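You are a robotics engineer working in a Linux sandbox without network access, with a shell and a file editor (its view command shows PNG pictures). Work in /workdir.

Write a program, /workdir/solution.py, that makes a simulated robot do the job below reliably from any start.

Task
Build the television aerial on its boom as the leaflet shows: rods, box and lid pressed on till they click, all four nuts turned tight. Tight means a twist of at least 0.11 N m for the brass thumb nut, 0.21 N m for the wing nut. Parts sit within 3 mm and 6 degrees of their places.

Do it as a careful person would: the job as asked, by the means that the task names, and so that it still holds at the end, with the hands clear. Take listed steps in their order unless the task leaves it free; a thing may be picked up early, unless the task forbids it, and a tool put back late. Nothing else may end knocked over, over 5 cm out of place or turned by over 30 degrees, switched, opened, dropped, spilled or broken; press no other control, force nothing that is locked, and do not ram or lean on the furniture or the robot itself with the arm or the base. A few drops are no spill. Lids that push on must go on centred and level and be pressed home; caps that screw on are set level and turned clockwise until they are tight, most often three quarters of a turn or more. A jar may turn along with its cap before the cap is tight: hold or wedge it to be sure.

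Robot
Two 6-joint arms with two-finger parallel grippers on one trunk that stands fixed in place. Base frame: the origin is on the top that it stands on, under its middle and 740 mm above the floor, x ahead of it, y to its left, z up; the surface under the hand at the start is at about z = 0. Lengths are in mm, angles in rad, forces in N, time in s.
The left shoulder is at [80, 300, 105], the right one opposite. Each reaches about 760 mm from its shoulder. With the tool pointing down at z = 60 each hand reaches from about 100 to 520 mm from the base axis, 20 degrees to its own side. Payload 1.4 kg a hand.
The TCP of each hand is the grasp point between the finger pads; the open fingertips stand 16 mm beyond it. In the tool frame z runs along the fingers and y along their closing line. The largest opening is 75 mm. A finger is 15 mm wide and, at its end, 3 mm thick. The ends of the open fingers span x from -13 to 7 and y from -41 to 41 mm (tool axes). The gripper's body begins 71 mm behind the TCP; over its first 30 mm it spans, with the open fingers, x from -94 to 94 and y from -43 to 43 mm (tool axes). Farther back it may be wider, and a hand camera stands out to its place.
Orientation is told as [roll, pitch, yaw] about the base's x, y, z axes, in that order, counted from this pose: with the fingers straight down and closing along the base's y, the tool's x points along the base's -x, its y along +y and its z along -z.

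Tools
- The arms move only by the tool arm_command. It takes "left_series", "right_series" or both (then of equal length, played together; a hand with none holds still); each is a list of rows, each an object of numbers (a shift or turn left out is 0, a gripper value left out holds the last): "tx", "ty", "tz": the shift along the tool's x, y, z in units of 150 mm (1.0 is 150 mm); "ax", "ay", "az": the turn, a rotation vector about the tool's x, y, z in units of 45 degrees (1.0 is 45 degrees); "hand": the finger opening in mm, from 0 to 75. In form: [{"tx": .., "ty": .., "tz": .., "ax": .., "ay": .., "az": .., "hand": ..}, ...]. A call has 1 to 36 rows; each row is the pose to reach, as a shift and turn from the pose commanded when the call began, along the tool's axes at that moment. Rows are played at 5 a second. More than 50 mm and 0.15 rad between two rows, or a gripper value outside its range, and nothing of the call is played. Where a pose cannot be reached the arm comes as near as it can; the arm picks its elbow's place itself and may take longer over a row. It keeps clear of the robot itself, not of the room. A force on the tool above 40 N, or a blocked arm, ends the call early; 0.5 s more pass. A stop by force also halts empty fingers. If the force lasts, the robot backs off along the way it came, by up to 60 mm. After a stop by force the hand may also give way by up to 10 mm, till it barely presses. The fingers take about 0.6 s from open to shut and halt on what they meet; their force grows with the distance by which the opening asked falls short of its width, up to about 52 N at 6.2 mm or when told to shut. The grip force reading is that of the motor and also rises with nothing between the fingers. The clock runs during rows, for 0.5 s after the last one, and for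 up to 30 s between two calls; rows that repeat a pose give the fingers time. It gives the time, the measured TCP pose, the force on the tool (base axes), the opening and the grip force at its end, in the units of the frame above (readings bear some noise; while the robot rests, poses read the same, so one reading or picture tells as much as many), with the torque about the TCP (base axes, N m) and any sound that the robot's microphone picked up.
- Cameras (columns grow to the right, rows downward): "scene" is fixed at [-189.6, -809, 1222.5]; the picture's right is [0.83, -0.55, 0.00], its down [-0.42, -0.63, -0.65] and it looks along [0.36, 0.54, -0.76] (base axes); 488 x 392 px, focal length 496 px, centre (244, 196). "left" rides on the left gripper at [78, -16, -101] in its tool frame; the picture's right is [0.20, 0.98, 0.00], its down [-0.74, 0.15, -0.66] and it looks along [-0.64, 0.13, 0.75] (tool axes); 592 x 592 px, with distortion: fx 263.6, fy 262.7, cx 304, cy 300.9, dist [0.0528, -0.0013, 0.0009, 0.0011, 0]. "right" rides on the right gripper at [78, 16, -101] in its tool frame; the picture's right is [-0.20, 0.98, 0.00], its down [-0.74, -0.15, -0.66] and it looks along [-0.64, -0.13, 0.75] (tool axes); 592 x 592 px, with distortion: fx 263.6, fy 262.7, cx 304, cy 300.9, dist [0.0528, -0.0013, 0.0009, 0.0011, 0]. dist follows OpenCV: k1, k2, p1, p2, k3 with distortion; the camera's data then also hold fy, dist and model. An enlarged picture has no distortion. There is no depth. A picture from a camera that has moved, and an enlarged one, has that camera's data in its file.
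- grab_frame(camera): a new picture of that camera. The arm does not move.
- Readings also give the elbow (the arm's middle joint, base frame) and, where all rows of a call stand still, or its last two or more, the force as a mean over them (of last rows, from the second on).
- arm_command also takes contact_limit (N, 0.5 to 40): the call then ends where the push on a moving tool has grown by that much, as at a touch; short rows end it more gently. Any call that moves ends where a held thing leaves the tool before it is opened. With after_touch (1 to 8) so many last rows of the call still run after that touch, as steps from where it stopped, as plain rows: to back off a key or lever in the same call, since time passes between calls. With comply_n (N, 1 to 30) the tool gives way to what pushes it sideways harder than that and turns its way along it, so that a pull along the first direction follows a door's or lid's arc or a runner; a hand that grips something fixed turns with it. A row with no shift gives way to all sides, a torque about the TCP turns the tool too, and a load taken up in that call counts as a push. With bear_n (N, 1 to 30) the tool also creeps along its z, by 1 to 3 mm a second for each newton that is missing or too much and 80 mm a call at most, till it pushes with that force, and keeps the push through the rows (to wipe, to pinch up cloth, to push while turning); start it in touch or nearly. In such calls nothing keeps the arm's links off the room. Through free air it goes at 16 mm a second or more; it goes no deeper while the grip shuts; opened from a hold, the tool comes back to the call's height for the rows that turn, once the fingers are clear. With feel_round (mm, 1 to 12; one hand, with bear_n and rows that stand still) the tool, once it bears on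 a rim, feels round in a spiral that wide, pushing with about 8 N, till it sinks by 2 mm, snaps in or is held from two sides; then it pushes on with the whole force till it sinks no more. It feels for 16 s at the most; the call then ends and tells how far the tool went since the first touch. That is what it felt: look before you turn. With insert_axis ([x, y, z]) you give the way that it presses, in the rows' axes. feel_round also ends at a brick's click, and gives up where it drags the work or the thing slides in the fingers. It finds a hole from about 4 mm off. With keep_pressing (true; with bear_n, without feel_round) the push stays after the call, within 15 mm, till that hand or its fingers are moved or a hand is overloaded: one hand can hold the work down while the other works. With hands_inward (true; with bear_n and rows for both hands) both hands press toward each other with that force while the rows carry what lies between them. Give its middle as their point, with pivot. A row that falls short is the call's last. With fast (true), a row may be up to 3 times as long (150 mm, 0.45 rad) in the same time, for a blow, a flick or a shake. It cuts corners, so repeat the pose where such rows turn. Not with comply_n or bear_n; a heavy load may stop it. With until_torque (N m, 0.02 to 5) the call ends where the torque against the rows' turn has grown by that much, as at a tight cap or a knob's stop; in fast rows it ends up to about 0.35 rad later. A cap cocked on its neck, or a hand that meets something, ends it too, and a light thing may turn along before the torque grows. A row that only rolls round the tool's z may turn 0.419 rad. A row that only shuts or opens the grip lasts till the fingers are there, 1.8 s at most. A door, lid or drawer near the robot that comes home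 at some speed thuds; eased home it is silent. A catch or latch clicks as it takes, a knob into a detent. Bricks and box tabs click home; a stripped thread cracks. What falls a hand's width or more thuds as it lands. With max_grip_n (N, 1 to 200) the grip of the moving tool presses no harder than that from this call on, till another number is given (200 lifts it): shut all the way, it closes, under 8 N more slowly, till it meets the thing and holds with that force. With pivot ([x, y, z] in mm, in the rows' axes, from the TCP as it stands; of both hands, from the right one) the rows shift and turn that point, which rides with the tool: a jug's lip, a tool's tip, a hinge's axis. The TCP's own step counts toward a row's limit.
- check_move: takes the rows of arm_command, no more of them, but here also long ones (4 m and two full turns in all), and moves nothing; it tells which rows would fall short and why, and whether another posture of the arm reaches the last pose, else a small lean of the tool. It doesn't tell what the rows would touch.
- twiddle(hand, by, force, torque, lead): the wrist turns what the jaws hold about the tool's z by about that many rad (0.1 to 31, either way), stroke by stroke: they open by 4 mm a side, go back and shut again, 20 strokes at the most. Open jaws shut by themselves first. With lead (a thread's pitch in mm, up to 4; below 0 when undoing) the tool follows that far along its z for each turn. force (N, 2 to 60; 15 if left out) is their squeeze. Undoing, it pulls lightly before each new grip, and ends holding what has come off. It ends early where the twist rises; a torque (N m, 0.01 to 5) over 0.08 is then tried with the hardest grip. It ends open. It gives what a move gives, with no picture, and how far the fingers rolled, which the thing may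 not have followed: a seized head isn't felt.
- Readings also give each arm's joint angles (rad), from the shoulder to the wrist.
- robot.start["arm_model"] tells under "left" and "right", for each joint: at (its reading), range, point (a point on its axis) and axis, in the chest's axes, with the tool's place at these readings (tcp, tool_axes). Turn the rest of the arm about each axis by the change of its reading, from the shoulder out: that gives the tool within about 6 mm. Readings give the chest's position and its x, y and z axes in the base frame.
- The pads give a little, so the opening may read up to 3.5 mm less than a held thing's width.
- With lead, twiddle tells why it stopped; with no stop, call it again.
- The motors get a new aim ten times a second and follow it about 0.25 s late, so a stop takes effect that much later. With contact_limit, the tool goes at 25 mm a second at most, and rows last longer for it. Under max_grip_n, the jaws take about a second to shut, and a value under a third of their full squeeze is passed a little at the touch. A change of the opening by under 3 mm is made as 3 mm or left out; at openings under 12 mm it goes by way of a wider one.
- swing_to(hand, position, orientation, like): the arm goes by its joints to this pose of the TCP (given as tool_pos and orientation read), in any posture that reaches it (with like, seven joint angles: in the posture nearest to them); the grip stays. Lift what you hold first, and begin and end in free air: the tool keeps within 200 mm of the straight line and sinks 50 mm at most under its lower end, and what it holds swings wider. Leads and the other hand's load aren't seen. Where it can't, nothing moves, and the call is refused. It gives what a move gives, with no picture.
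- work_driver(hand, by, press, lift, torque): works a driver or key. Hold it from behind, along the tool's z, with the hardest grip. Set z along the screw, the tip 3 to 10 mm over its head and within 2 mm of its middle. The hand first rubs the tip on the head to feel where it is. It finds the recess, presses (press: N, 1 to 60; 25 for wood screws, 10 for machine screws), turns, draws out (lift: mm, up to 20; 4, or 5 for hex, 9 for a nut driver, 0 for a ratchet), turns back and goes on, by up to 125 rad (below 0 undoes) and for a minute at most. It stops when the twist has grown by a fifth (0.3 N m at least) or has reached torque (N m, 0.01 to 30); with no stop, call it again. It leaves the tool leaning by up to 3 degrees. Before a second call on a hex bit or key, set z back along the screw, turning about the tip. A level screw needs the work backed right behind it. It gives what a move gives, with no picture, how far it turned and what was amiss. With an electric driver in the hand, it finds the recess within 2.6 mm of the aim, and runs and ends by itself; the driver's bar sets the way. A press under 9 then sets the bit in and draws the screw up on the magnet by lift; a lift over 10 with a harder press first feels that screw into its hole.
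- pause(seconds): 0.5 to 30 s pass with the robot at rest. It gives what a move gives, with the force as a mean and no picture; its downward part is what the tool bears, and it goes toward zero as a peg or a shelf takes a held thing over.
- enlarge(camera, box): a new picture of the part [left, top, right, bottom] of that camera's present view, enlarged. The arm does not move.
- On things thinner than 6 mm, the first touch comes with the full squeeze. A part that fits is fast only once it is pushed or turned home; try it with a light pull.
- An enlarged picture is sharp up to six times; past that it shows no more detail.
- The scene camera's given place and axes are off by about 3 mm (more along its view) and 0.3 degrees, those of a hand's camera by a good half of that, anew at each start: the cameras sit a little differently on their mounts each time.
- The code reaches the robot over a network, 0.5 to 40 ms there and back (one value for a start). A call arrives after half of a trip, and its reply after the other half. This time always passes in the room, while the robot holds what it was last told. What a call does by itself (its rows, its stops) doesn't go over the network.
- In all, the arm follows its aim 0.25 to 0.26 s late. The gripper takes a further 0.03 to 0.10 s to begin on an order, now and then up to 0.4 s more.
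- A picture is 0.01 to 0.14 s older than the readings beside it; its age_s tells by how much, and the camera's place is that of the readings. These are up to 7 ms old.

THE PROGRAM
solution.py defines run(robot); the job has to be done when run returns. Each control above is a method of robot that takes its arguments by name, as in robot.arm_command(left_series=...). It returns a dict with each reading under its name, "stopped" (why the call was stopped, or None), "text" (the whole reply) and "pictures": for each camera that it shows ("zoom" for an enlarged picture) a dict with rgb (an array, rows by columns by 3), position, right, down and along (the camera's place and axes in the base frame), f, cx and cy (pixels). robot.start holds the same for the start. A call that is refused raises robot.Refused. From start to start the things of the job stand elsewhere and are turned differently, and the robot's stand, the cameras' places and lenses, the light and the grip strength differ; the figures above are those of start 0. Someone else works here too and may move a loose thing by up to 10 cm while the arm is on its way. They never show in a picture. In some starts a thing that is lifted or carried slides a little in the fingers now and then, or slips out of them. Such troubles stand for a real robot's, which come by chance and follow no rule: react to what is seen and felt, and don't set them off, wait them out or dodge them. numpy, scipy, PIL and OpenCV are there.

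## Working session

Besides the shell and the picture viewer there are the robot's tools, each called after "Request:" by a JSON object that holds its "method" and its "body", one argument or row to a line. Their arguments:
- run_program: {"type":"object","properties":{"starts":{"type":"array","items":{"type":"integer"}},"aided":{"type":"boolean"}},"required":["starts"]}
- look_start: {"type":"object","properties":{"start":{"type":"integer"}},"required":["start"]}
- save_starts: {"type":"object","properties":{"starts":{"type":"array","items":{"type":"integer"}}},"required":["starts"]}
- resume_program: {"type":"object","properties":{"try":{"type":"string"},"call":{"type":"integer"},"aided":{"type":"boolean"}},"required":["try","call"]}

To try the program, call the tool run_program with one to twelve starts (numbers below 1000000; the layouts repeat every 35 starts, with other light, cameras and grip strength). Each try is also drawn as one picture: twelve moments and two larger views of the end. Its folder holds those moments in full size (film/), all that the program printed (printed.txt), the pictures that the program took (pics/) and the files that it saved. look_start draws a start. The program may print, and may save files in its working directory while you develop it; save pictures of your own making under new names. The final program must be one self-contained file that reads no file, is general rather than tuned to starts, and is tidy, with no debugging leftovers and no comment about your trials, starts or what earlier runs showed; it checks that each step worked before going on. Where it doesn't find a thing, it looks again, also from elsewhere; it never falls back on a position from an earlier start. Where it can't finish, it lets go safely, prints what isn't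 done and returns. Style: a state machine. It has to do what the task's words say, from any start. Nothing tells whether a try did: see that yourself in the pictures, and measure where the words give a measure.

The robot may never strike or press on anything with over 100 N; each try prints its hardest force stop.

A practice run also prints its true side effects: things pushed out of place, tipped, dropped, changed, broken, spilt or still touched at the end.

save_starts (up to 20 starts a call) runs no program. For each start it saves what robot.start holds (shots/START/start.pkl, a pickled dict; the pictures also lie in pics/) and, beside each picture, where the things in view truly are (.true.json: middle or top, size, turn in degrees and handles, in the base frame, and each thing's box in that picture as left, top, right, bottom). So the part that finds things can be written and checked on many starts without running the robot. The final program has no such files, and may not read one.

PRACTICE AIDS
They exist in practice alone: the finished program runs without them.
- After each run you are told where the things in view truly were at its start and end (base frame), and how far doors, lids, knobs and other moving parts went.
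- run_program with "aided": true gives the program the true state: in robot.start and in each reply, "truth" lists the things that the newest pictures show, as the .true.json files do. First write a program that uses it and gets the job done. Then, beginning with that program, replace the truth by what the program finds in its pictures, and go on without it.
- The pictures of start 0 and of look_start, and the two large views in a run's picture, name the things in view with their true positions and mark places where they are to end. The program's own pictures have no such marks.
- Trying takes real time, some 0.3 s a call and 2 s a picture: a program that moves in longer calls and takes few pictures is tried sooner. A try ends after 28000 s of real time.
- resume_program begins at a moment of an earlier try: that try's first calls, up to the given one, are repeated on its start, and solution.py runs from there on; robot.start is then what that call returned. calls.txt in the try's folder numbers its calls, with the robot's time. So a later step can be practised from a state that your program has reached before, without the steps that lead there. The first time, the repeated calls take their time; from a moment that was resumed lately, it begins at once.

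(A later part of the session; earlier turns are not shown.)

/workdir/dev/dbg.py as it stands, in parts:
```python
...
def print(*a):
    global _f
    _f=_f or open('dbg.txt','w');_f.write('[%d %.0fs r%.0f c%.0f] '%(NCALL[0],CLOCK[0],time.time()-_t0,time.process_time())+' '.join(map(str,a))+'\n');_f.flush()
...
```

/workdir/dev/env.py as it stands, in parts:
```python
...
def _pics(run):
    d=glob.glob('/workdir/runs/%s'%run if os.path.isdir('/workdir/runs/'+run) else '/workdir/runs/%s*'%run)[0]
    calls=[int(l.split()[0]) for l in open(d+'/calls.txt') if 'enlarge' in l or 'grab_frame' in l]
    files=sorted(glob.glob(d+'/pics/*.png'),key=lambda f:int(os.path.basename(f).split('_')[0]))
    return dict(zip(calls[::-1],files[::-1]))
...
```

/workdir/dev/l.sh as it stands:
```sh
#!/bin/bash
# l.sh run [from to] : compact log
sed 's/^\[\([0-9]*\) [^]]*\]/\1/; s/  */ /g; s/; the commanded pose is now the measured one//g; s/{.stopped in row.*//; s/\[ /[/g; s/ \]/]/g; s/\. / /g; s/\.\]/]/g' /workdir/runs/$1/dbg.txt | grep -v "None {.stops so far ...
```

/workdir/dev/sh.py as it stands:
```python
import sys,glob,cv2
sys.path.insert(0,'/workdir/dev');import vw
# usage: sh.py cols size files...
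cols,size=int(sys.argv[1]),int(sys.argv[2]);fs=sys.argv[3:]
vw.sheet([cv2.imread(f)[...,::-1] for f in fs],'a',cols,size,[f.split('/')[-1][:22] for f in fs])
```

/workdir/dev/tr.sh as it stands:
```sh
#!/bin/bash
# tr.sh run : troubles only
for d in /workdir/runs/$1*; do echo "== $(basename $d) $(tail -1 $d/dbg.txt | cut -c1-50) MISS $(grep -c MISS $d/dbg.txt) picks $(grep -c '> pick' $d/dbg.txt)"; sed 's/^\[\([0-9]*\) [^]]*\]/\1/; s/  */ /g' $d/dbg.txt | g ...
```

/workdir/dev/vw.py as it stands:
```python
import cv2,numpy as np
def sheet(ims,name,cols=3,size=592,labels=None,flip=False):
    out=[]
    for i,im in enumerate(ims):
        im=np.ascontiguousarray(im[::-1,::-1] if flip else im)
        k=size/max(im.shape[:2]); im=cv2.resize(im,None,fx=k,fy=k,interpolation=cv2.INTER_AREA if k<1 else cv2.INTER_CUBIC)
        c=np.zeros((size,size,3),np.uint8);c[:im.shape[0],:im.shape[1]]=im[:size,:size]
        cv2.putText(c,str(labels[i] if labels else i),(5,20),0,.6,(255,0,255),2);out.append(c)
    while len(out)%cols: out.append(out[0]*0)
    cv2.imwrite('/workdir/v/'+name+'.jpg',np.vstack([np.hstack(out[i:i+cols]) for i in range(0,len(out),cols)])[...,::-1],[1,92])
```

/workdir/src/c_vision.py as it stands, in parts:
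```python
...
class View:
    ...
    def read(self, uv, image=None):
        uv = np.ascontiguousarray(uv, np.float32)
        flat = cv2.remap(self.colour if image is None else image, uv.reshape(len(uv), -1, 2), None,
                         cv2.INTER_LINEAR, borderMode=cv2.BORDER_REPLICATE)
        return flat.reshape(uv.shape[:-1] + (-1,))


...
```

Request:
{"method": "run_program", "body": {
  "starts": [72,75,76,79,80,81,83,84,86,87,88,57],
  "aided": false
}}

```text
start 72: the program ran to its end; ended at 3010 s after 1724 calls; force stops 0; side effects: none; picture: runs/052_start72/film.png
truly, at the start (base frame, mm): folded dipole middle [275.0, 389.0, 15.0], turned -88.0 degrees; matching board middle [634.0, 408.0, 7.0], turned 172.0 degrees; mast clamp block middle [466.0, 570.0, 11.0], turned -88.0 degrees; mast clamp strap middle [389.0, 568.0, 8.0], turned 78.0 degrees; short aerial rod middle [220.0, -365.0, 8.0], turned -98.0 degrees; short aerial rod middle [161.0, -62.0, 8.0], turned 12.0 degrees; short aerial rod middle [362.0, -275.0, 8.0], turned -86.0 degrees; short aerial rod middle [424.0, -383.0, 8.0], turned -19.0 degrees; short aerial rod middle [462.0, -49.0, 8.0], turned 51.0 degrees; short aerial rod middle [242.0, 59.0, 8.0], turned 156.0 degrees; short aerial rod middle [449.0, -198.0, 8.0], turned -69.0 degrees; long reflector rod middle [321.0, 477.0, 14.0], turned -78.0 degrees; junction box base middle [547.0, 526.0, 19.0], turned 18.0 degrees; brass thumb nut middle [524.0, 171.0, 9.0], turned 174.0 degrees; brass thumb nut middle [438.0, 301.0, 9.0], turned -3.0 degrees; junction box lid middle [529.0, 386.0, 18.0], turned -150.0 degrees
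truly, at the end (base frame, mm): folded dipole middle [330.0, 180.0, 45.0], turned -91.0 degrees; mast clamp block middle [329.0, 307.0, 42.0], turned -89.0 degrees; mast clamp strap middle [329.0, 308.0, 61.0], turned -90.0 degrees; short aerial rod middle [330.0, -105.0, 34.0], turned -90.0 degrees; short aerial rod middle [330.0, -19.0, 34.0], turned -90.0 degrees; short aerial rod middle [330.0, -62.0, 34.0], turned -90.0 degrees; short aerial rod middle [330.0, -148.0, 34.0], turned 90.0 degrees; short aerial rod middle [330.0, 67.0, 34.0], turned -90.0 degrees; short aerial rod middle [330.0, -191.0, 34.0], turned 90.0 degrees; short aerial rod middle [330.0, 110.0, 34.0], turned -89.0 degrees; short aerial rod middle [330.0, 24.0, 34.0], turned -90.0 degrees; long reflector rod middle [330.0, 241.0, 34.0], turned -90.0 degrees; junction box lid middle [330.0, 162.0, 53.0], turned 90.0 degrees; wing nut middle [330.0, 333.0, 68.0], turned -180.0 degrees; wing nut middle [330.0, 281.0, 68.0], turned 167.0 degrees; burnt light plate middle [255.0, 860.0, 7.0], turned -90.0 degrees
done 19 of 19; cpu 155

start 75: the program ran to its end; ended at 3410 s after 2087 calls; force stops 0; side effects: none; picture: runs/052_start75/film.png
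truly, at the start (base frame, mm): folded dipole middle [570.0, 162.0, 11.0], turned -88.0 degrees; mast clamp block middle [255.0, 49.0, 11.0], turned -92.0 degrees; mast clamp strap middle [523.0, 264.0, 8.0], turned 8.0 degrees; short aerial rod middle [168.0, -615.0, 8.0], turned -121.0 degrees; short aerial rod middle [179.0, -451.0, 8.0], turned 166.0 degrees; short aerial rod middle [544.0, -620.0, 8.0], turned 162.0 degrees; short aerial rod middle [410.0, -309.0, 8.0], turned 164.0 degrees; short aerial rod middle [394.0, -538.0, 8.0], turned 160.0 degrees; short aerial rod middle [619.0, -514.0, 8.0], turned -90.0 degrees; short aerial rod middle [462.0, -189.0, 8.0], turned -85.0 degrees; short aerial rod middle [184.0, -263.0, 8.0], turned -137.0 degrees; long reflector rod middle [276.0, 229.0, 8.0], turned 76.0 degrees; junction box base middle [510.0, 25.0, 19.0], turned -84.0 degrees; brass thumb nut middle [499.0, -438.0, 9.0], turned -100.0 degrees; junction box lid middle [505.0, -75.0, 18.0], turned -23.0 degrees; wing nut middle [475.0, -328.0, 5.0], turned 20.0 degrees
truly, at the end (base frame, mm): folded dipole middle [331.0, -70.0, 45.0], turned -92.0 degrees; mast clamp block middle [330.0, 56.0, 42.0], turned -90.0 degrees; mast clamp strap middle [329.0, 56.0, 61.0], turned -90.0 degrees; short aerial rod middle [330.0, -355.0, 34.0], turned 90.0 degrees; short aerial rod middle [330.0, -269.0, 34.0], turned -90.0 degrees; short aerial rod middle [330.0, -398.0, 34.0], turned -90.0 degrees; short aerial rod middle [330.0, -183.0, 34.0], turned -90.0 degrees; short aerial rod middle [330.0, -312.0, 34.0], turned -90.0 degrees; short aerial rod middle [330.0, -441.0, 34.0], turned -90.0 degrees; short aerial rod middle [330.0, -140.0, 34.0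], turned -91.0 degrees; short aerial rod middle [330.0, -226.0, 34.0], turned -90.0 degrees; long reflector rod middle [330.0, -9.0, 34.0], turned 90.0 degrees; junction box base middle [330.0, -88.0, 39.0], turned 90.0 degrees; junction box lid middle [330.0, -88.0, 53.0], turned -90.0 degrees; wing nut middle [330.0, 83.0, 68.0], turned -57.0 degrees; wing nut middle [330.0, 31.0, 68.0], turned -58.0 degrees
done 19 of 19; cpu 172

start 76: the program ran to its end; ended at 3069 s after 1719 calls; force stops 0; side effects: none; picture: runs/052_start76/film.png
truly, at the start (base frame, mm): folded dipole middle [340.0, 297.0, 15.0], turned 103.0 degrees; matching board middle [541.0, 298.0, 7.0], turned -170.0 degrees; mast clamp block middle [435.0, 75.0, 11.0], turned 132.0 degrees; mast clamp strap middle [537.0, 109.0, 8.0], turned -111.0 degrees; short aerial rod middle [162.0, -90.0, 8.0], turned 31.0 degrees; short aerial rod middle [187.0, -268.0, 8.0], turned 122.0 degrees; short aerial rod middle [430.0, -312.0, 8.0], turned -129.0 degrees; short aerial rod middle [490.0, -571.0, 8.0], turned 96.0 degrees; short aerial rod middle [201.0, -448.0, 8.0], turned -123.0 degrees; short aerial rod middle [578.0, -409.0, 8.0], turned -16.0 degrees; short aerial rod middle [448.0, -425.0, 8.0], turned 109.0 degrees; short aerial rod middle [517.0, -302.0, 14.0], turned 3.0 degrees; long reflector rod middle [412.0, 376.0, 8.0], turned -92.0 degrees; junction box base middle [421.0, 179.0, 19.0], turned 120.0 degrees; junction box lid middle [503.0, -51.0, 18.0], turned 93.0 degrees; wing nut middle [289.0, -106.0, 6.0], turned 60.0 degrees
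truly, at the end (base frame, mm): folded dipole middle [330.0, 30.0, 45.0], turned -90.0 degrees; mast clamp block middle [329.0, 157.0, 42.0], turned 90.0 degrees; mast clamp strap middle [330.0, 157.0, 61.0], turned -90.0 degrees; short aerial rod middle [330.0, -40.0, 34.0], turned 89.0 degrees; short aerial rod middle [330.0, -83.0, 34.0], turned 90.0 degrees; short aerial rod middle [330.0, -126.0, 34.0], turned -90.0 degrees; short aerial rod middle [330.0, -298.0, 34.0], turned -91.0 degrees; short aerial rod middle [330.0, -255.0, 34.0], turned -90.0 degrees; short aerial rod middle [330.0, -341.0, 34.0], turned 90.0 degrees; short aerial rod middle [330.0, -212.0, 34.0], turned -90.0 degrees; short aerial rod middle [330.0, -169.0, 34.0], turned -90.0 degrees; long reflector rod middle [330.0, 91.0, 34.0], turned 90.0 degrees; junction box lid middle [330.0, 12.0, 53.0], turned 89.0 degrees; yellow plug-in module middle [287.0, -672.0, 32.0], turned -90.0 degrees; burnt light plate middle [255.0, 710.0, 7.0], turned -90.0 degrees; tuner module middle [287.0, -758.0, 31.0], turned -90.0 degrees
done 19 of 19; cpu 194

start 79: the program ran to its end; ended at 3354 s after 1886 calls; force stops 0; side effects: none; picture: runs/052_start79/film.png
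truly, at the start (base frame, mm): folded dipole middle [248.0, 252.0, 11.0], turned -20.0 degrees; mast clamp block middle [687.0, 575.0, 11.0], turned -94.0 degrees; mast clamp strap middle [548.0, 672.0, 8.0], turned -118.0 degrees; short aerial rod middle [140.0, -186.0, 8.0], turned -103.0 degrees; short aerial rod middle [307.0, -183.0, 8.0], turned -1.0 degrees; short aerial rod middle [177.0, 86.0, 8.0], turned -95.0 degrees; short aerial rod middle [130.0, -102.0, 8.0], turned 83.0 degrees; short aerial rod middle [619.0, -47.0, 8.0], turned 76.0 degrees; short aerial rod middle [401.0, -166.0, 8.0], turned -34.0 degrees; short aerial rod middle [170.0, -22.0, 8.0], turned 104.0 degrees; short aerial rod middle [456.0, 248.0, 8.0], turned -175.0 degrees; long reflector rod middle [181.0, 580.0, 8.0], turned -73.0 degrees; junction box base middle [469.0, 536.0, 19.0], turned -153.0 degrees; brass thumb nut middle [196.0, 400.0, 9.0], turned 71.0 degrees; brass thumb nut middle [368.0, 304.0, 9.0], turned 95.0 degrees; junction box lid middle [455.0, 399.0, 18.0], turned -73.0 degrees
truly, at the end (base frame, mm): mast clamp block middle [330.0, 456.0, 42.0], turned -90.0 degrees; mast clamp strap middle [330.0, 457.0, 61.0], turned -90.0 degrees; short aerial rod middle [330.0, 2.0, 34.0], turned -90.0 degrees; short aerial rod middle [330.0, 45.0, 34.0], turned 91.0 degrees; short aerial rod middle [330.0, 217.0, 34.0], turned -90.0 degrees; short aerial rod middle [330.0, 131.0, 34.0], turned 90.0 degrees; short aerial rod middle [330.0, -41.0, 34.0], turned 90.0 degrees; short aerial rod middle [330.0, 88.0, 34.0], turned 90.0 degrees; short aerial rod middle [330.0, 174.0, 34.0], turned 90.0 degrees; short aerial rod middle [330.0, 260.0, 34.0], turned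 91.0 degrees; long reflector rod middle [330.0, 391.0, 34.0], turned 90.0 degrees; junction box lid middle [330.0, 312.0, 53.0], turned -90.0 degrees; wing nut middle [330.0, 483.0, 68.0], turned -158.0 degrees; wing nut middle [330.0, 431.0, 68.0], turned -160.0 degrees
done 19 of 19; cpu 215

start 80: the program ran to its end; ended at 3102 s after 1853 calls; force stops 0; side effects: none; picture: runs/052_start80/film.png
truly, at the start (base frame, mm): folded dipole middle [287.0, 255.0, 15.0], turned 83.0 degrees; matching board middle [189.0, -37.0, 7.0], turned 107.0 degrees; mast clamp block middle [342.0, 429.0, 11.0], turned -173.0 degrees; mast clamp strap middle [538.0, 284.0, 8.0], turned -120.0 degrees; short aerial rod middle [209.0, -593.0, 8.0], turned -73.0 degrees; short aerial rod middle [242.0, -354.0, 8.0], turned -13.0 degrees; short aerial rod middle [309.0, -466.0, 8.0], turned -180.0 degrees; short aerial rod middle [430.0, -507.0, 14.0], turned -2.0 degrees; short aerial rod middle [411.0, -190.0, 8.0], turned -160.0 degrees; short aerial rod middle [503.0, -559.0, 8.0], turned -13.0 degrees; short aerial rod middle [489.0, -313.0, 8.0], turned 175.0 degrees; long reflector rod middle [374.0, 354.0, 8.0], turned -85.0 degrees; junction box base middle [464.0, 138.0, 19.0], turned 85.0 degrees; junction box lid middle [551.0, 453.0, 18.0], turned -166.0 degrees; wing nut middle [264.0, 26.0, 5.0], turned -164.0 degrees; aerial boom middle [330.0, -80.0, 46.0], turned -90.0 degrees
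truly, at the end (base frame, mm): folded dipole middle [330.0, 30.0, 45.0], turned -91.0 degrees; mast clamp block middle [330.0, 157.0, 42.0], turned 90.0 degrees; mast clamp strap middle [330.0, 156.0, 61.0], turned 90.0 degrees; short aerial rod middle [330.0, -298.0, 34.0], turned 90.0 degrees; short aerial rod middle [330.0, -126.0, 34.0], turned -90.0 degrees; short aerial rod middle [330.0, -169.0, 34.0], turned -90.0 degrees; short aerial rod middle [330.0, -212.0, 34.0], turned 90.0 degrees; short aerial rod middle [330.0, -341.0, 34.0], turned -90.0 degrees; short aerial rod middle [330.0, -255.0, 34.0], turned -90.0 degrees; short aerial rod middle [330.0, -83.0, 34.0], turned 90.0 degrees; long reflector rod middle [330.0, 91.0, 34.0], turned 88.0 degrees; yellow plug-in module middle [287.0, -672.0, 32.0], turned -90.0 degrees; tuner module middle [287.0, -758.0, 31.0], turned -90.0 degrees; white plug-in module middle [347.0, -672.0, 32.0], turned -90.0 degrees; burnt light plate middle [255.0, 710.0, 7.0], turned -90.0 degrees; red plug-in module middle [347.0, -758.0, 32.0], turned -90.0 degrees
done 19 of 19; cpu 179

start 81: the program ran to its end; ended at 3474 s after 2075 calls; force stops 0; side effects: none; picture: runs/052_start81/film.png
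truly, at the start (base frame, mm): folded dipole middle [355.0, 268.0, 20.0], turned -90.0 degrees; matching board middle [426.0, -187.0, 7.0], turned -56.0 degrees; mast clamp block middle [513.0, 412.0, 11.0], turned -177.0 degrees; mast clamp strap middle [709.0, 367.0, 8.0], turned -21.0 degrees; short aerial rod middle [145.0, -492.0, 8.0], turned 94.0 degrees; short aerial rod middle [207.0, -229.0, 8.0], turned 168.0 degrees; short aerial rod middle [378.0, -489.0, 8.0], turned -152.0 degrees; short aerial rod middle [600.0, -425.0, 8.0], turned -117.0 degrees; short aerial rod middle [451.0, -324.0, 8.0], turned 11.0 degrees; short aerial rod middle [599.0, -577.0, 8.0], turned -171.0 degrees; short aerial rod middle [507.0, -177.0, 8.0], turned -176.0 degrees; short aerial rod middle [650.0, -354.0, 8.0], turned 88.0 degrees; long reflector rod middle [496.0, 347.0, 8.0], turned 84.0 degrees; junction box base middle [544.0, 205.0, 19.0], turned -141.0 degrees; brass thumb nut middle [402.0, -104.0, 9.0], turned 28.0 degrees; junction box lid middle [451.0, 153.0, 18.0], turned -155.0 degrees
truly, at the end (base frame, mm): folded dipole middle [330.0, 29.0, 45.0], turned -91.0 degrees; short aerial rod middle [330.0, -212.0, 34.0], turned 90.0 degrees; short aerial rod middle [330.0, -83.0, 34.0], turned -90.0 degrees; short aerial rod middle [330.0, -169.0, 34.0], turned -90.0 degrees; short aerial rod middle [330.0, -255.0, 34.0], turned 90.0 degrees; short aerial rod middle [330.0, -126.0, 34.0], turned 90.0 degrees; short aerial rod middle [330.0, -341.0, 34.0], turned -90.0 degrees; short aerial rod middle [330.0, -40.0, 34.0], turned 90.0 degrees; short aerial rod middle [330.0, -298.0, 34.0], turned -91.0 degrees; long reflector rod middle [330.0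, 91.0, 34.0], turned 91.0 degrees; junction box lid middle [330.0, 12.0, 53.0], turned -90.0 degrees; burnt light plate middle [255.0, 710.0, 7.0], turned -90.0 degrees; yellow plug-in module middle [287.0, -672.0, 32.0], turned -90.0 degrees; tuner module middle [287.0, -758.0, 31.0], turned -90.0 degrees; white plug-in module middle [347.0, -672.0, 32.0], turned -90.0 degrees; new driver middle [345.0, 800.0, 31.0], turned -90.0 degrees
done 19 of 19; cpu 176

start 83: the program ran to its end; ended at 3227 s after 1959 calls; force stops 0; side effects: none; picture: runs/052_start83/film.png
truly, at the start (base frame, mm): folded dipole middle [150.0, 113.0, 11.0], turned -176.0 degrees; matching board middle [430.0, 102.0, 7.0], turned -41.0 degrees; mast clamp block middle [432.0, -16.0, 11.0], turned 90.0 degrees; mast clamp strap middle [500.0, 111.0, 8.0], turned -111.0 degrees; short aerial rod middle [248.0, -440.0, 14.0], turned -14.0 degrees; short aerial rod middle [296.0, -459.0, 14.0], turned -1.0 degrees; short aerial rod middle [632.0, -403.0, 8.0], turned 42.0 degrees; short aerial rod middle [50.0, -449.0, 8.0], turned -85.0 degrees; short aerial rod middle [465.0, -443.0, 8.0], turned -176.0 degrees; short aerial rod middle [444.0, -166.0, 8.0], turned -35.0 degrees; short aerial rod middle [398.0, -431.0, 8.0], turned -178.0 degrees; short aerial rod middle [229.0, -266.0, 8.0], turned -55.0 degrees; long reflector rod middle [457.0, 336.0, 8.0], turned 177.0 degrees; junction box base middle [637.0, 230.0, 19.0], turned 156.0 degrees; brass thumb nut middle [220.0, -54.0, 9.0], turned -76.0 degrees; brass thumb nut middle [506.0, -291.0, 9.0], turned -130.0 degrees
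truly, at the end (base frame, mm): folded dipole middle [330.0, 29.0, 45.0], turned -90.0 degrees; mast clamp block middle [330.0, 156.0, 42.0], turned 90.0 degrees; mast clamp strap middle [330.0, 156.0, 61.0], turned -90.0 degrees; short aerial rod middle [330.0, -169.0, 34.0], turned -90.0 degrees; short aerial rod middle [330.0, -212.0, 34.0], turned 90.0 degrees; short aerial rod middle [330.0, -341.0, 34.0], turned -90.0 degrees; short aerial rod middle [330.0, -298.0, 34.0], turned -90.0 degrees; short aerial rod middle [330.0, -255.0, 34.0], turned -90.0 degrees; short aerial rod middle [330.0, -40.0, 34.0], turned 91.0 degrees; short aerial rod middle [330.0, -126.0, 34.0], turned -90.0 degrees; short aerial rod middle [330.0, -83.0, 34.0], turned 90.0 degrees; long reflector rod middle [330.0, 91.0, 34.0], turned 89.0 degrees; junction box lid middle [330.0, 12.0, 53.0], turned 90.0 degrees; wing nut middle [330.0, 183.0, 68.0], turned 145.0 degrees; wing nut middle [330.0, 131.0, 68.0], turned -45.0 degrees; yellow plug-in module middle [287.0, -672.0, 32.0], turned -90.0 degrees
done 19 of 19; cpu 169

start 84: the program ran to its end; ended at 3238 s after 1891 calls; force stops 0; side effects: none; picture: runs/052_start84/film.png
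truly, at the start (base frame, mm): folded dipole middle [449.0, 571.0, 14.0], turned 91.0 degrees; matching board middle [472.0, 166.0, 7.0], turned 179.0 degrees; mast clamp block middle [604.0, 656.0, 11.0], turned -153.0 degrees; mast clamp strap middle [469.0, 457.0, 8.0], turned 74.0 degrees; short aerial rod middle [152.0, 5.0, 8.0], turned 87.0 degrees; short aerial rod middle [577.0, -212.0, 8.0], turned -14.0 degrees; short aerial rod middle [226.0, -156.0, 8.0], turned -57.0 degrees; short aerial rod middle [222.0, -63.0, 8.0], turned 78.0 degrees; short aerial rod middle [373.0, -182.0, 8.0], turned -13.0 degrees; short aerial rod middle [394.0, 130.0, 8.0], turned 179.0 degrees; short aerial rod middle [421.0, 242.0, 8.0], turned 76.0 degrees; short aerial rod middle [228.0, 83.0, 8.0], turned 84.0 degrees; long reflector rod middle [299.0, 741.0, 8.0], turned -78.0 degrees; junction box base middle [452.0, 332.0, 19.0], turned 31.0 degrees; brass thumb nut middle [382.0, 298.0, 9.0], turned -48.0 degrees; brass thumb nut middle [475.0, 58.0, 9.0], turned 161.0 degrees
truly, at the end (base frame, mm): folded dipole middle [330.0, 330.0, 45.0], turned -90.0 degrees; mast clamp block middle [329.0, 457.0, 42.0], turned -90.0 degrees; mast clamp strap middle [330.0, 457.0, 61.0], turned 90.0 degrees; short aerial rod middle [330.0, 131.0, 34.0], turned 90.0 degrees; short aerial rod middle [330.0, -41.0, 34.0], turned -90.0 degrees; short aerial rod middle [330.0, 45.0, 34.0], turned -90.0 degrees; short aerial rod middle [330.0, 88.0, 34.0], turned 90.0 degrees; short aerial rod middle [330.0, 2.0, 34.0], turned -91.0 degrees; short aerial rod middle [330.0, 217.0, 34.0], turned 91.0 degrees; short aerial rod middle [330.0, 260.0, 34.0], turned 91.0 degrees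; short aerial rod middle [330.0, 174.0, 34.0], turned -90.0 degrees; long reflector rod middle [330.0, 391.0, 34.0], turned 91.0 degrees; junction box base middle [330.0, 312.0, 39.0], turned -90.0 degrees; junction box lid middle [330.0, 312.0, 53.0], turned -90.0 degrees; tuner module middle [287.0, -458.0, 31.0], turned -90.0 degrees; red plug-in module middle [347.0, -458.0, 32.0], turned -90.0 degrees
done 19 of 19; cpu 181

start 86: the program ran to its end; ended at 3412 s after 2124 calls; force stops 0; side effects: none; picture: runs/052_start86/film.png
truly, at the start (base frame, mm): folded dipole middle [355.0, 168.0, 20.0], turned -90.0 degrees; matching board middle [527.0, 25.0, 7.0], turned 96.0 degrees; mast clamp block middle [418.0, 86.0, 11.0], turned 18.0 degrees; mast clamp strap middle [534.0, 313.0, 8.0], turned 34.0 degrees; short aerial rod middle [252.0, -647.0, 8.0], turned -97.0 degrees; short aerial rod middle [458.0, -364.0, 8.0], turned 8.0 degrees; short aerial rod middle [175.0, -372.0, 8.0], turned 93.0 degrees; short aerial rod middle [398.0, -573.0, 8.0], turned -91.0 degrees; short aerial rod middle [502.0, -512.0, 8.0], turned 171.0 degrees; short aerial rod middle [686.0, -519.0, 8.0], turned -179.0 degrees; short aerial rod middle [526.0, -327.0, 8.0], turned -15.0 degrees; long reflector rod middle [313.0, 313.0, 8.0], turned 54.0 degrees; junction box base middle [634.0, 177.0, 19.0], turned -117.0 degrees; junction box lid middle [442.0, -227.0, 18.0], turned -31.0 degrees; wing nut middle [243.0, -490.0, 5.0], turned 45.0 degrees; yellow plug-in module middle [287.0, -772.0, 32.0], turned -90.0 degrees
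truly, at the end (base frame, mm): folded dipole middle [330.0, -70.0, 45.0], turned -91.0 degrees; mast clamp block middle [330.0, 57.0, 42.0], turned -91.0 degrees; mast clamp strap middle [330.0, 57.0, 61.0], turned -90.0 degrees; short aerial rod middle [330.0, -398.0, 34.0], turned -90.0 degrees; short aerial rod middle [330.0, -140.0, 34.0], turned -90.0 degrees; short aerial rod middle [330.0, -312.0, 34.0], turned 89.0 degrees; short aerial rod middle [330.0, -355.0, 34.0], turned 89.0 degrees; short aerial rod middle [330.0, -269.0, 34.0], turned -90.0 degrees; short aerial rod middle [330.0, -441.0, 34.0], turned -90.0 degrees; short aerial rod middle [330.0, -226.0, 34.0], turned -90.0 degrees; long reflector rod middle [330.0, -9.0, 34.0], turned 89.0 degrees; junction box base middle [330.0, -88.0, 39.0], turned 90.0 degrees; junction box lid middle [330.0, -88.0, 53.0], turned -90.0 degrees; burnt light plate middle [255.0, 610.0, 7.0], turned -90.0 degrees; new light plate middle [255.0, 700.0, 7.0], turned -90.0 degrees; yellow plug-in module middle [287.0, -772.0, 32.0], turned -90.0 degrees
done 19 of 19; cpu 175

start 87: the program ran to its end; ended at 3178 s after 1866 calls; force stops 0; side effects: none; picture: runs/052_start87/film.png
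truly, at the start (base frame, mm): folded dipole middle [355.0, 318.0, 20.0], turned -90.0 degrees; matching board middle [196.0, -98.0, 7.0], turned 175.0 degrees; mast clamp block middle [641.0, 254.0, 11.0], turned -112.0 degrees; mast clamp strap middle [452.0, 76.0, 8.0], turned -107.0 degrees; short aerial rod middle [234.0, -374.0, 8.0], turned -113.0 degrees; short aerial rod middle [168.0, -242.0, 8.0], turned 148.0 degrees; short aerial rod middle [574.0, -390.0, 8.0], turned -84.0 degrees; short aerial rod middle [394.0, -427.0, 8.0], turned -62.0 degrees; short aerial rod middle [579.0, -519.0, 8.0], turned -94.0 degrees; short aerial rod middle [452.0, -321.0, 8.0], turned 73.0 degrees; short aerial rod middle [431.0, -75.0, 8.0], turned -37.0 degrees; long reflector rod middle [344.0, 426.0, 8.0], turned -86.0 degrees; junction box base middle [540.0, 314.0, 19.0], turned 105.0 degrees; junction box lid middle [471.0, -207.0, 18.0], turned -17.0 degrees; wing nut middle [518.0, 83.0, 5.0], turned -169.0 degrees; wing nut middle [584.0, -311.0, 5.0], turned -118.0 degrees
truly, at the end (base frame, mm): folded dipole middle [330.0, 80.0, 45.0], turned -90.0 degrees; mast clamp block middle [329.0, 207.0, 42.0], turned 90.0 degrees; mast clamp strap middle [329.0, 208.0, 61.0], turned 90.0 degrees; short aerial rod middle [330.0, -119.0, 34.0], turned -90.0 degrees; short aerial rod middle [330.0, -248.0, 34.0], turned -90.0 degrees; short aerial rod middle [330.0, -33.0, 34.0], turned 89.0 degrees; short aerial rod middle [330.0, -205.0, 34.0], turned 90.0 degrees; short aerial rod middle [330.0, -162.0, 34.0], turned -90.0 degrees; short aerial rod middle [330.0, -291.0, 34.0], turned 89.0 degrees; short aerial rod middle [330.0, -76.0, 34.0], turned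 -90.0 degrees; short aerial rod middle [330.0, 10.0, 34.0], turned -89.0 degrees; long reflector rod middle [330.0, 141.0, 34.0], turned 89.0 degrees; junction box base middle [330.0, 62.0, 39.0], turned 90.0 degrees; junction box lid middle [330.0, 62.0, 53.0], turned -90.0 degrees; wing nut middle [330.0, 181.0, 68.0], turned -33.0 degrees; yellow plug-in module middle [287.0, -622.0, 32.0], turned -90.0 degrees
done 19 of 19; cpu 179

start 88: the program ran to its end; ended at 2974 s after 1773 calls; force stops 0; side effects: none; picture: runs/052_start88/film.png
truly, at the start (base frame, mm): folded dipole middle [238.0, 190.0, 11.0], turned -7.0 degrees; matching board middle [193.0, 4.0, 7.0], turned -95.0 degrees; mast clamp block middle [422.0, -46.0, 11.0], turned 97.0 degrees; mast clamp strap middle [458.0, 73.0, 8.0], turned -170.0 degrees; short aerial rod middle [300.0, -535.0, 8.0], turned -1.0 degrees; short aerial rod middle [225.0, -382.0, 8.0], turned 48.0 degrees; short aerial rod middle [420.0, -468.0, 8.0], turned 1.0 degrees; short aerial rod middle [495.0, -366.0, 8.0], turned 173.0 degrees; short aerial rod middle [633.0, -392.0, 8.0], turned -27.0 degrees; short aerial rod middle [426.0, -259.0, 8.0], turned -163.0 degrees; short aerial rod middle [264.0, -129.0, 8.0], turned 177.0 degrees; long reflector rod middle [315.0, 411.0, 8.0], turned 60.0 degrees; junction box base middle [512.0, 232.0, 19.0], turned 4.0 degrees; brass thumb nut middle [262.0, 59.0, 9.0], turned -53.0 degrees; brass thumb nut middle [142.0, -144.0, 9.0], turned -73.0 degrees; junction box lid middle [174.0, -75.0, 18.0], turned -60.0 degrees
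truly, at the end (base frame, mm): folded dipole middle [329.0, 29.0, 45.0], turned -90.0 degrees; mast clamp block middle [330.0, 157.0, 42.0], turned 90.0 degrees; mast clamp strap middle [330.0, 157.0, 61.0], turned 90.0 degrees; short aerial rod middle [330.0, -255.0, 34.0], turned -90.0 degrees; short aerial rod middle [330.0, -298.0, 34.0], turned 90.0 degrees; short aerial rod middle [330.0, -126.0, 34.0], turned 90.0 degrees; short aerial rod middle [330.0, -212.0, 34.0], turned -90.0 degrees; short aerial rod middle [330.0, -169.0, 34.0], turned -90.0 degrees; short aerial rod middle [330.0, -341.0, 34.0], turned 90.0 degrees; long reflector rod middle [330.0, 91.0, 34.0], turned -92.0 degrees; yellow plug-in module middle [287.0, -672.0, 32.0], turned -90.0 degrees; tuner module middle [287.0, -758.0, 31.0], turned -90.0 degrees; white plug-in module middle [347.0, -672.0, 32.0], turned -90.0 degrees; red plug-in module middle [347.0, -758.0, 32.0], turned -90.0 degrees; blue plug-in module middle [407.0, -672.0, 32.0], turned -90.0 degrees; green plug-in module middle [407.0, -758.0, 32.0], turned -90.0 degrees
done 19 of 19; cpu 144

start 57: the program ran to its end; ended at 3685 s after 2200 calls; force stops 0; side effects: none; picture: runs/052_start57/film.png
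truly, at the start (base frame, mm): folded dipole middle [461.0, 62.0, 11.0], turned -86.0 degrees; matching board middle [207.0, -181.0, 7.0], turned 83.0 degrees; mast clamp block middle [421.0, -118.0, 11.0], turned -2.0 degrees; mast clamp strap middle [521.0, -91.0, 8.0], turned 153.0 degrees; short aerial rod middle [57.0, -563.0, 8.0], turned 123.0 degrees; short aerial rod middle [317.0, -589.0, 8.0], turned -1.0 degrees; short aerial rod middle [703.0, -595.0, 8.0], turned 161.0 degrees; short aerial rod middle [157.0, -408.0, 8.0], turned -75.0 degrees; short aerial rod middle [504.0, -600.0, 14.0], turned 23.0 degrees; short aerial rod middle [467.0, -306.0, 8.0], turned -174.0 degrees; short aerial rod middle [406.0, -264.0, 8.0], turned 5.0 degrees; short aerial rod middle [271.0, -313.0, 8.0], turned 11.0 degrees; long reflector rod middle [513.0, 276.0, 8.0], turned 157.0 degrees; junction box base middle [271.0, -66.0, 19.0], turned 13.0 degrees; brass thumb nut middle [542.0, -231.0, 9.0], turned -92.0 degrees; brass thumb nut middle [145.0, -166.0, 9.0], turned -124.0 degrees
truly, at the end (base frame, mm): folded dipole middle [330.0, -70.0, 45.0], turned -90.0 degrees; mast clamp block middle [330.0, 57.0, 42.0], turned 90.0 degrees; mast clamp strap middle [330.0, 56.0, 61.0], turned -90.0 degrees; short aerial rod middle [330.0, -355.0, 34.0], turned -91.0 degrees; short aerial rod middle [330.0, -269.0, 34.0], turned 89.0 degrees; short aerial rod middle [330.0, -398.0, 34.0], turned -90.0 degrees; short aerial rod middle [330.0, -441.0, 34.0], turned -90.0 degrees; short aerial rod middle [330.0, -312.0, 34.0], turned 90.0 degrees; short aerial rod middle [330.0, -226.0, 34.0], turned -90.0 degrees; short aerial rod middle [330.0, -140.0, 34.0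], turned 90.0 degrees; short aerial rod middle [330.0, -183.0, 34.0], turned -90.0 degrees; long reflector rod middle [330.0, -9.0, 34.0], turned 89.0 degrees; junction box lid middle [330.0, -88.0, 53.0], turned -90.0 degrees; yellow plug-in module middle [287.0, -772.0, 32.0], turned -90.0 degrees; white plug-in module middle [347.0, -772.0, 32.0], turned -90.0 degrees; tuner module middle [287.0, -858.0, 31.0], turned -90.0 degrees
done 19 of 19; cpu 242
```

```bash
cd /workdir; dev/tr.sh 052 8 | cut -c1-330; grep -h -i "tighten\|tight" runs/052_start72/dbg.txt | head -5 | cut -c1-260
```

```text
== 052_start57 [2200 3685s r4404 c242] The aerial is built. MISS 0 picks 48
x4 272 pick: fingers did not shut on wing nut|x3 1706 pick: fingers met something at rod|1883 press: rod has not clicked|2109 pick: fingers met something at rod|2122 pick: fingers did not shut on rod|
== 052_start72 [1724 3010s r3939 c155] The aerial is built. MISS 0 picks 40
614 fit: left arm was stopped on its way:  held thing left tool|x2 1518 put_down: there is no clear way|1670 pick: rod does not show in hand|
== 052_start75 [2087 3410s r4082 c172] The aerial is built. MISS 0 picks 41
77 calibrate: left camera does not find boom|707 pick: fingers met something at wing nut|727 pick: fingers did not shut on wing nut|2011 pick: fingers did not shut on rod|
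== 052_start76 [1719 3069s r3972 c194] The aerial is built. MISS 0 picks 36
154 pick: clamp block is no longer under hand|
== 052_start79 [1886 3354s r4013 c215] The aerial is built. MISS 0 picks 46
726 fit: left arm was stopped on its way:  held thing left tool|
== 052_start80 [1853 3102s r4073 c179] The aerial is built. MISS 0 picks 41
189 pick: strap is no longer under hand|669 pick: a move with board was stopped:  held thing left tool|904 screw: fingers did not shut on thumb nut|1110 pick: a move with lid was stopped:  held thing left tool|1169 fit: a pose is out of reach|
== 052_start81 [2075 3474s r4519 c176] The aerial is built. MISS 10 picks 44
749 fit: box base does not go on|1307 fit: reflector has slid too far in hand|x2 1794 pick: rod does not show in hand|
== 052_start83 [1959 3227s r4153 c169] The aerial is built. MISS 1 picks 41
213 pick: strap is no longer under hand|500 pick: fingers did not shut on wing nut|1168 fit: a pose is out of reach|1428 pick: rod does not show in hand|1458 pick: a move with rod was stopped:  held thing left tool|1712 put_down: right arm was stopped on its way:  held thing left tool|
== 052_start84 [1891 3238s r4156 c181] The aerial is built. MISS 0 picks 44
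284 pick: fingers did not shut on wing nut|774 pick: board is no longer under hand|
== 052_start86 [2124 3412s r4251 c175] The aerial is built. MISS 2 picks 41

== 052_start87 [1866 3178s r4012 c179] The aerial is built. MISS 1 picks 42

== 052_start88 [1773 2974s r3867 c144] The aerial is built. MISS 1 picks 40
993 fit: lid has slid too far in hand|1099 fit: reflector has slid too far in hand|
[402 774s r879 c67]   tighten 0.39 [0.16, 0.21, 0.16, 0.2, 0.22, 0.29, 0.32, 0.3, 0.32, 0.36, 0.36, 0.38, 0.44]
[565 1169s r1356 c74]   tighten 0.39 [0.23, 0.21, 0.22, 0.24, 0.21, 0.28, 0.32, 0.31, 0.25, 0.33, 0.35, 0.38, 0.42, 0.36, 0.31, 0.26, 0.02]
[870 1707s r2250 c90]   tighten 0.16 [0.17, 0.13, 0.17, 0.1, 0.01]
[903 1741s r2327 c91]   tighten 0.30 [0.13, 0.18, 0.21, 0.18, 0.26, 0.27, 0.21, 0.27, 0.31, 0.31]
[1028 2061s r2932 c94]   tighten 0.30 [0.06, 0.12, 0.11, 0.02, 0.0, 0.08, 0.14, 0.14, 0.12, 0.18, 0.17, 0.23, 0.18, 0.25, 0.25, 0.24, 0.33, 0.27, 0.3]
```

```bash
cd /workdir && grep -ho "'heard': '[^']*'" runs/049_*/dbg.txt runs/052_*/dbg.txt | sort | uniq -c; W=120 dev/l.sh 052_start75 0 100 | head -24; cat src/f_calib.py | sed -n 1,99p | grep -n "def mount_camera" -A22 | cut -d- -f2-
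```

```text
      1 'heard': 'pop'
    257 'heard': 'snap'
      1 'heard': 'snap, snap'
0 > set_up 
12 boom [342.41 -180.27 0] leaflet [572.72 -182.04 0]
12 > calibrate 
77 calibrate: the left camera does not find the boom
77 > set_up 
92 boom [334.9 -182.63 0] leaflet [572.55 -182.3 0]
92 > calibrate 
34:def mount_camera(arm):
    """Find where the camera sits on the hand, from the way that it sees the open fingers."""
    arm.grip(75)
    shape = fingers(round(arm.opening, 1))
    view = arm.look(carry(arm.pose, shape.points[shape.points[:, 2] > -20]), 1.25)
    view.pose = CAMERA[arm.side]
    found = max((fit(shape, start, [view], trust(2, 0.17), spreads=(3, 2, 1.5, 1, 0.6, 0.3, 0.2), expected=np.eye(4))
                 for start in [np.eye(4)] + slide(shape, [np.eye(4)], view, 7)), key=lambda f: f.score)
    if found.score > 0.6:
        arm.mount = inv(found.pose) @ CAMERA[arm.side]
    return found.score > 0.6


class Calibration:
    """Least squares over both arms' errors and the boom's place on the table."""

    def __init__(self, arms, boom):
        self.arms, self.boom, self.sightings = arms, boom, []
        self.mean = np.r_[ERROR_MEAN, ERROR_MEAN, boom[:2, 3], math.atan2(boom[1, 0], boom[0, 0])]
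        self.spread = np.r_[ERROR_SPREAD, ERROR_SPREAD, 18, 18, 0.5 * DEG]
        self.values, self.covariance = self.mean.copy(), np.diag(self.spread ** 2)

    def slopes(self, arm, q):
```

```bash
cd /workdir && sed -n 55,99p src/f_calib.py; grep -H "'pop'\|snap, snap" runs/049_*/dbg.txt runs/052_*/dbg.txt | cut -c1-160; cat > dev/t1.py <<'E'
exec(open('/workdir/dev/env.py').read())
p=_pics('052_start75');ks=[k for k in sorted(p) if 12<k<=77]
print(ks);print(' '.join(p[k] for k in ks[:9]),file=open('/tmp/fl','w'))
E
python dev/t1.py; python dev/sh.py 3 330 $(cat /tmp/fl)
```

```text
    def slopes(self, arm, q):
        """How the boom, as seen from this posture, departs from its pose with each unknown, and by noise."""
        to_boom = lever(self.boom[:3, 3] - arm.pose_at(q)[:3, 3])
        own = to_boom @ arm.error_slopes(q)
        A = np.zeros((6, len(self.values)))
        first = self.arms.index(arm) * len(ERROR_MEAN)
        A[:, first:first + len(ERROR_MEAN)], A[:, -3:] = own, -np.eye(6)[:, [0, 1, 5]]
        return A, JOINT_NOISE ** 2 * own[:, :6] @ own[:, :6].T + to_boom @ np.linalg.inv(trust(0.3, 0.05)) @ to_boom.T

    def doubt(self, arm):
        """Covariance of the boom's pose as this arm's camera would see it now."""
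        A, noise = self.slopes(arm, arm.q)
        return A @ self.covariance @ A.T + noise

    def sight(self, arm, view):
        """Find the boom in a view and add that to what is known.  Returns whether it was found."""
        doubt = self.doubt(arm)
        prior = np.linalg.inv(4 * doubt)
        found = seek(BOOM, self.boom, view, 4 * doubt, [(gripper(round(arm.opening)), arm.pose)])
        if found.score < 0.55 or found.seen < 150:
            return False
        info = found.info + 0.02 * prior
        seen = nudge(self.boom, np.linalg.solve(info, (found.info + prior) @ gap(self.boom, found.pose)))
        self.sightings.append((arm, arm.q, inv(arm.pose) @ seen, np.linalg.inv(info)))
        self.solve()
        return True

    def solve(self):
        for _ in range(3):
            H, g = np.diag(self.spread ** -2.0), (self.mean - self.values) / self.spread ** 2
            for arm, q, seen, covariance in self.sightings:
                A, noise = self.slopes(arm, q)
                miss, W = gap(arm.pose_at(q) @ seen, self.boom), np.linalg.inv(covariance + noise)
                left = miss if len(self.sightings) > 8 else 0 * miss
                W = W / (1 + left @ W @ left / 30)
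                H, g = H + A.T @ W @ A, g + A.T @ W @ miss
            self.covariance = np.linalg.inv(H)
            self.values = self.values + self.covariance @ g
            self.boom = pose((*self.values[-3:-1], 0), rot(Z * self.values[-1]))
            for arm, errors in zip(self.arms, np.split(self.values[:-3], 2)):
                arm.errors = errors
                arm.note(arm.reply)


runs/052_start80/dbg.txt:[752 1460s r1702 c113]    ! arm_command stopped in row 17 (right hand): the torque grew by the amount asked; the commanded pose is now 
runs/052_start80/dbg.txt:[1234 2333s r3254 c127]    ! arm_command None {'heard': 'snap, snap'}
runs/052_start80/dbg.txt:[1235 2334s r3257 c127]   pressed True snap, snap p [330.   12.8  75.4] F [1.8 0.8 0.2] aim-m [ 0. -3. -5. -2. -3. -0.] gap 42.2
[16, 17, 20, 23, 26, 29, 32, 36, 40, 43, 46, 49, 52, 55, 58, 61, 64, 68, 71, 74, 77]
```

View /workdir/v/a.jpg

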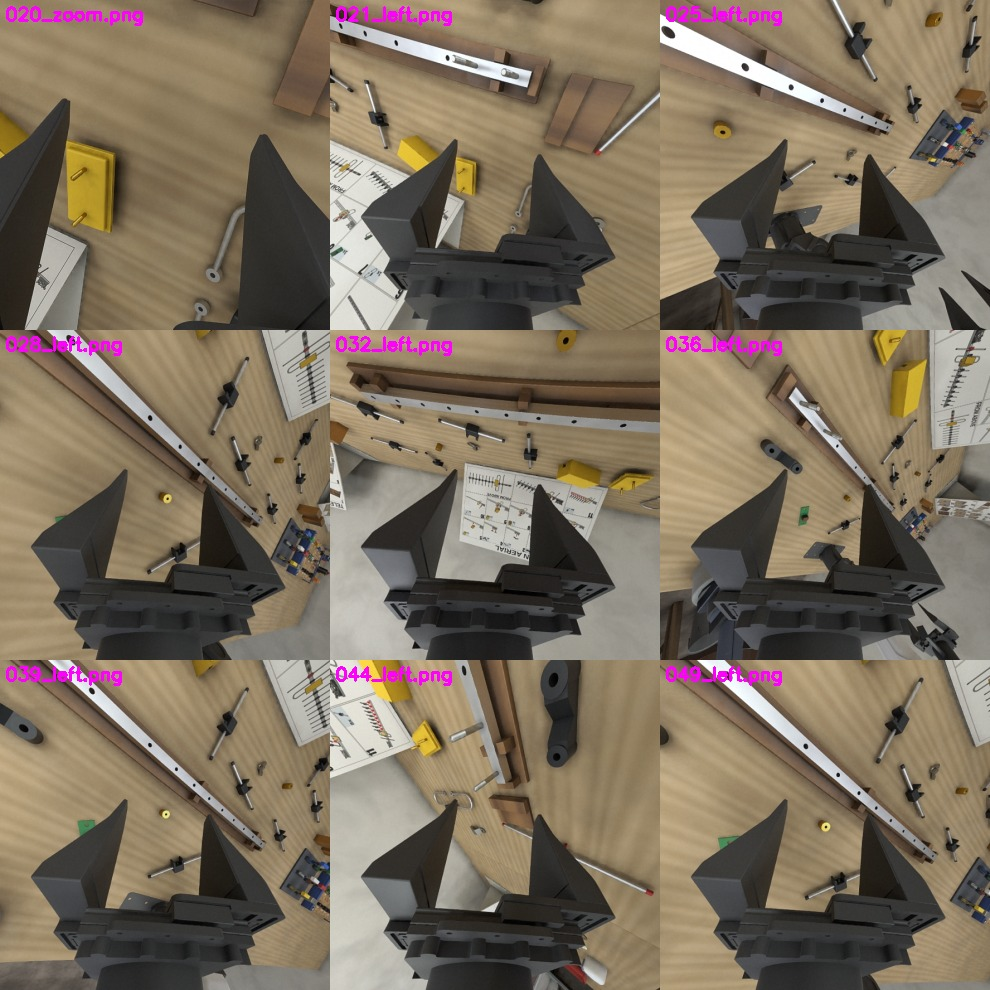

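```bash
cd /workdir && W=175 dev/l.sh 052_start80 715 775 | grep -v "notice\|hold.follow" | head -40; grep -l "pop" runs/0[34]*/dbg.txt runs/05*/dbg.txt | tr '\n' ' '
```

```text
721 look 0.94 [-0.5 0.2 1 0.4 -0.6 0] guide 0.9 [0 0.7 -0.5] off [0.6 -0.5 9.4 -0.2 -0.6 0.2] 
723 look 0.89 [-0.5 0.2 1.1 0.5 -0.5 0.1] guide 0.9 [0.2 1.3 -0.4] off [-0.4 0.2 0.6 0.3 -0.2 0.2] 
723 > release board
725 > check_seat board
726 at_seat [-0.4 0.2 0.5 0.1 0.3 0.2] [0.89, 0.9, 0.77, 0.85]
726 > tick_off board
726 true 
726 > choose board
726 chain thumb nut [488 -201 9] tilt 2 cost 0.00 right w 14 z [0.04 0 -1] M
726 > approach thumb nut
729 refind thumb nut 0.91 moved [3.57 2.26 -2.12 -1.25 2.91 -2.62] vs rest [-1.83 -1.01 0.64]
729 > pick thumb nut
732 settled [-0.72 -0.45 0.33] -> [-0.72 -0.45 0.33 -0.04 0.04 0.08] calls 0 F [-1.6 -1.1 -1]
735 held thumb nut True [0.94, 0.94] G [-0.8 -0.1 -0.3 0.1 0.3 0.2] gap 12.5
735 > fit thumb nut
740 look 0.94 [-1 -0.2 -0.3 0.1 0.3 0.1] guide 0.68 [2 -1 -0.1] off [-2.5 1 26.9 0.5 -0.3 0.2] 
742 look 0.94 [-1 -0.3 -0.3 -0.2 0.2 -0.2] guide 0.77 [-0.8 0.3 -0.1] off [1.9 -1.7 14 0.2 -0 -0.5] 
742 look 0.94 [-1 -0.3 -0.3 -0.2 0.2 -0.2] guide 0.92 [-0.8 0.2 -0.1] off [1.9 -1.6 14 0.2 -0 -0.5] 
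745 look 0.93 [-1 -0.2 -0.2 -0.2 0.3 -0.2] guide 0.9 [-0.1 -0.1 -0.1] off [0.3 -0.2 12.7 0.6 0.6 -0.3] 
747 look 0.93 [-1 -0.2 -0.2 -0.2 0.2 -0.2] guide 0.93 [-0.4 0 -0] off [0.6 -0.5 10.8 0.3 0.6 -0.3] 
748 ! arm_command None {'the right tool went since the first touch': [0.4, 0.1, -2.0]}
749 FELT 19s [-1.1, 0.0, 7.6] anchor moved [1.2 -0.85 1.85] [-0.7 -0.1 -0.5] True
750 look 0.96 [-2 0.4 0.7 2.6 6.8 -1.6] guide 0.67 [0.4 -0.4 -0] off [2.8 -0.5 4.4 0.7 2.8 -1.4] 
751 look 0.96 [-2.3 0.4 1.1 2.6 7.3 -2.3] guide 0.66 [0.4 -0.4 -0] off [2.8 -0.6 4.8 0.9 3.3 -2] 
751 > screw thumb nut
752 ! arm_command stopped in row 17 (right hand): the torque grew by the amount asked {'heard': 'pop', 'stopped in row 17 (right hand)': 'the torque grew by the amount asked'}
752 wind 3.90 stopped in row 17 (right hand): the torque grew by the amount asked z 51.4 roll -0.26 M -0.03 F [2.4 5.3 3.7]
760 settled [-1.61 -2.68 -5.96] -> [-1.29 -0.2 -0.97 -0.33 0.12 0.55] calls 5 F [-1.5 -2.6 -1.3]
761 regrip (200, 0.0) 0.91 [0.47 -1.02 -0.18 0.07 -0.18 0.55] z 53.0 gap 12.2 None
runs/046_start40/dbg.txt runs/052_start80/dbg.txt 
```

```bash
cd /workdir && W=150 dev/l.sh 052_start80 776 1245 | grep "wind\|tighten\|at_seat\|: \|pressed\|FELT\|held [tl]\|> \(fit\|screw\|press\|tick\)" | grep -v "^[0-9]* wind 3.[0-9]* None\|! arm" | head -44; grep -n "pop" runs/046_start40/dbg.txt | cut -c1-200; python - <<'E'
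import sys
exec(open('/workdir/dev/env.py').read())
p=_pics('052_start80');print(' '.join(p[k] for k in [747,750]+[min(k for k in p if k>752)]+[min(k for k in p if k>800)]+[max(k for k in p if k<1234)]+[min(k for k in p if k>1235)]),file=open('/tmp/fl','w'))
E
python dev/sh.py 3 420 $(cat /tmp/fl)
```

```text
788 tighten 0.07 [0.05, 0.04, 0.03, 0.08, 0.07, 0.06, 0.01, 0.02, 0.05, 0.03, 0.01, 0.04, 0.03, 0.07, 0.07, 0.0, 0.02, 0.04, 0.08, 0.05, 0.06, 0.08, 0
904 screw: the fingers did not shut on the thumb nut
907 at_seat [0.6 -0.2 2.8 4.1 3 -6] [0.88, 0.95, 0.59, 0.75]
907 > screw thumb nut
931 wind 4.03 stopped in row 33 (right hand): the torque grew by the amount asked z 49.7 roll 1.16 M -0.04 F [-2.4 -1.6 -0.4]
956 tighten 0.25 [0.1, 0.17, 0.17, 0.19, 0.19, 0.19, 0.23, 0.25, 0.27]
959 at_seat [-0.5 -0.2 2.1 2.6 1.1 2.6] [0.41, 0.39, 0.54, 0.74]
959 > tick_off thumb nut
968 held thumb nut True [0.96, 0.96] G [0.2 -0.1 1.1 0.1 -0.5 -0.2] gap 12.9
968 > fit thumb nut
990 FELT 18s [-3.6, -4.1, 7.7] anchor moved [0.05 -0.58 1.56] [-1 -1.4 -0.3] True
993 > screw thumb nut
1005 wind 2.86 None z 53.3 roll 1.83 M 0.0 F [-1.2 -2.1 1.2]
1031 wind 4.03 None z 53.5 roll 1.91 M 0.05 F [2 1.6 2.7]
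1076 wind 3.77 stopped in row 3 (right hand): the torque grew by the amount asked z 51.6 roll -1.59 M -0.05 F [0.6 2.9 3.2]
1094 tighten 0.24 [0.07, 0.12, 0.18, 0.16, 0.17, 0.18, 0.28, 0.19, 0.24]
1097 at_seat [0.1 -0.4 2.4 2.8 3.2 0.6] [0.93, 0.85, 0.54, 0.82]
1097 > tick_off thumb nut
1110 pick: a move with the lid was stopped: stopped in row 5 (left hand): the held thing left the tool
1150 held lid True [0.97, 0.97] G [1.6 -0.1 -1.4 0.1 -0.2 0] gap 42.2
1169 held lid True [0.91, 0.91] G [-0.6 -0.1 0.5 0.2 0.2 -0] gap 42.2
1169 > fit lid
1169 fit: a pose is out of reach
1198 held lid True [0.91, 0.91] G [1.1 0.2 2.3 0.2 0 -0.1] gap 42.2
1214 held lid True [0.92, 0.92] G [0.6 0.2 0.6 -0 0.2 0] gap 42.2
1214 > fit lid
1229 > press lid
1235 pressed True snap, snap p [330 12.8 75.4] F [1.8 0.8 0.2] aim-m [0 -3 -5 -2 -3 -0] gap 42.2
1238 at_seat [-0 -0.8 0.1 -0.1 1.8 -0.2] [0.93, 0.61, 0.66, 0.93]
1238 > tick_off lid
701:[1692 2982s r4134 c202]    ! arm_command None {'heard': 'pop'}
702:[1692 2982s r4134 c202]   pressed True snappop p [324.9 -10.1  48.4] F [ 1.9 -4.5  1.7] aim-m [-5. -5.  2. -4.  8. -3.] gap 15.5
```

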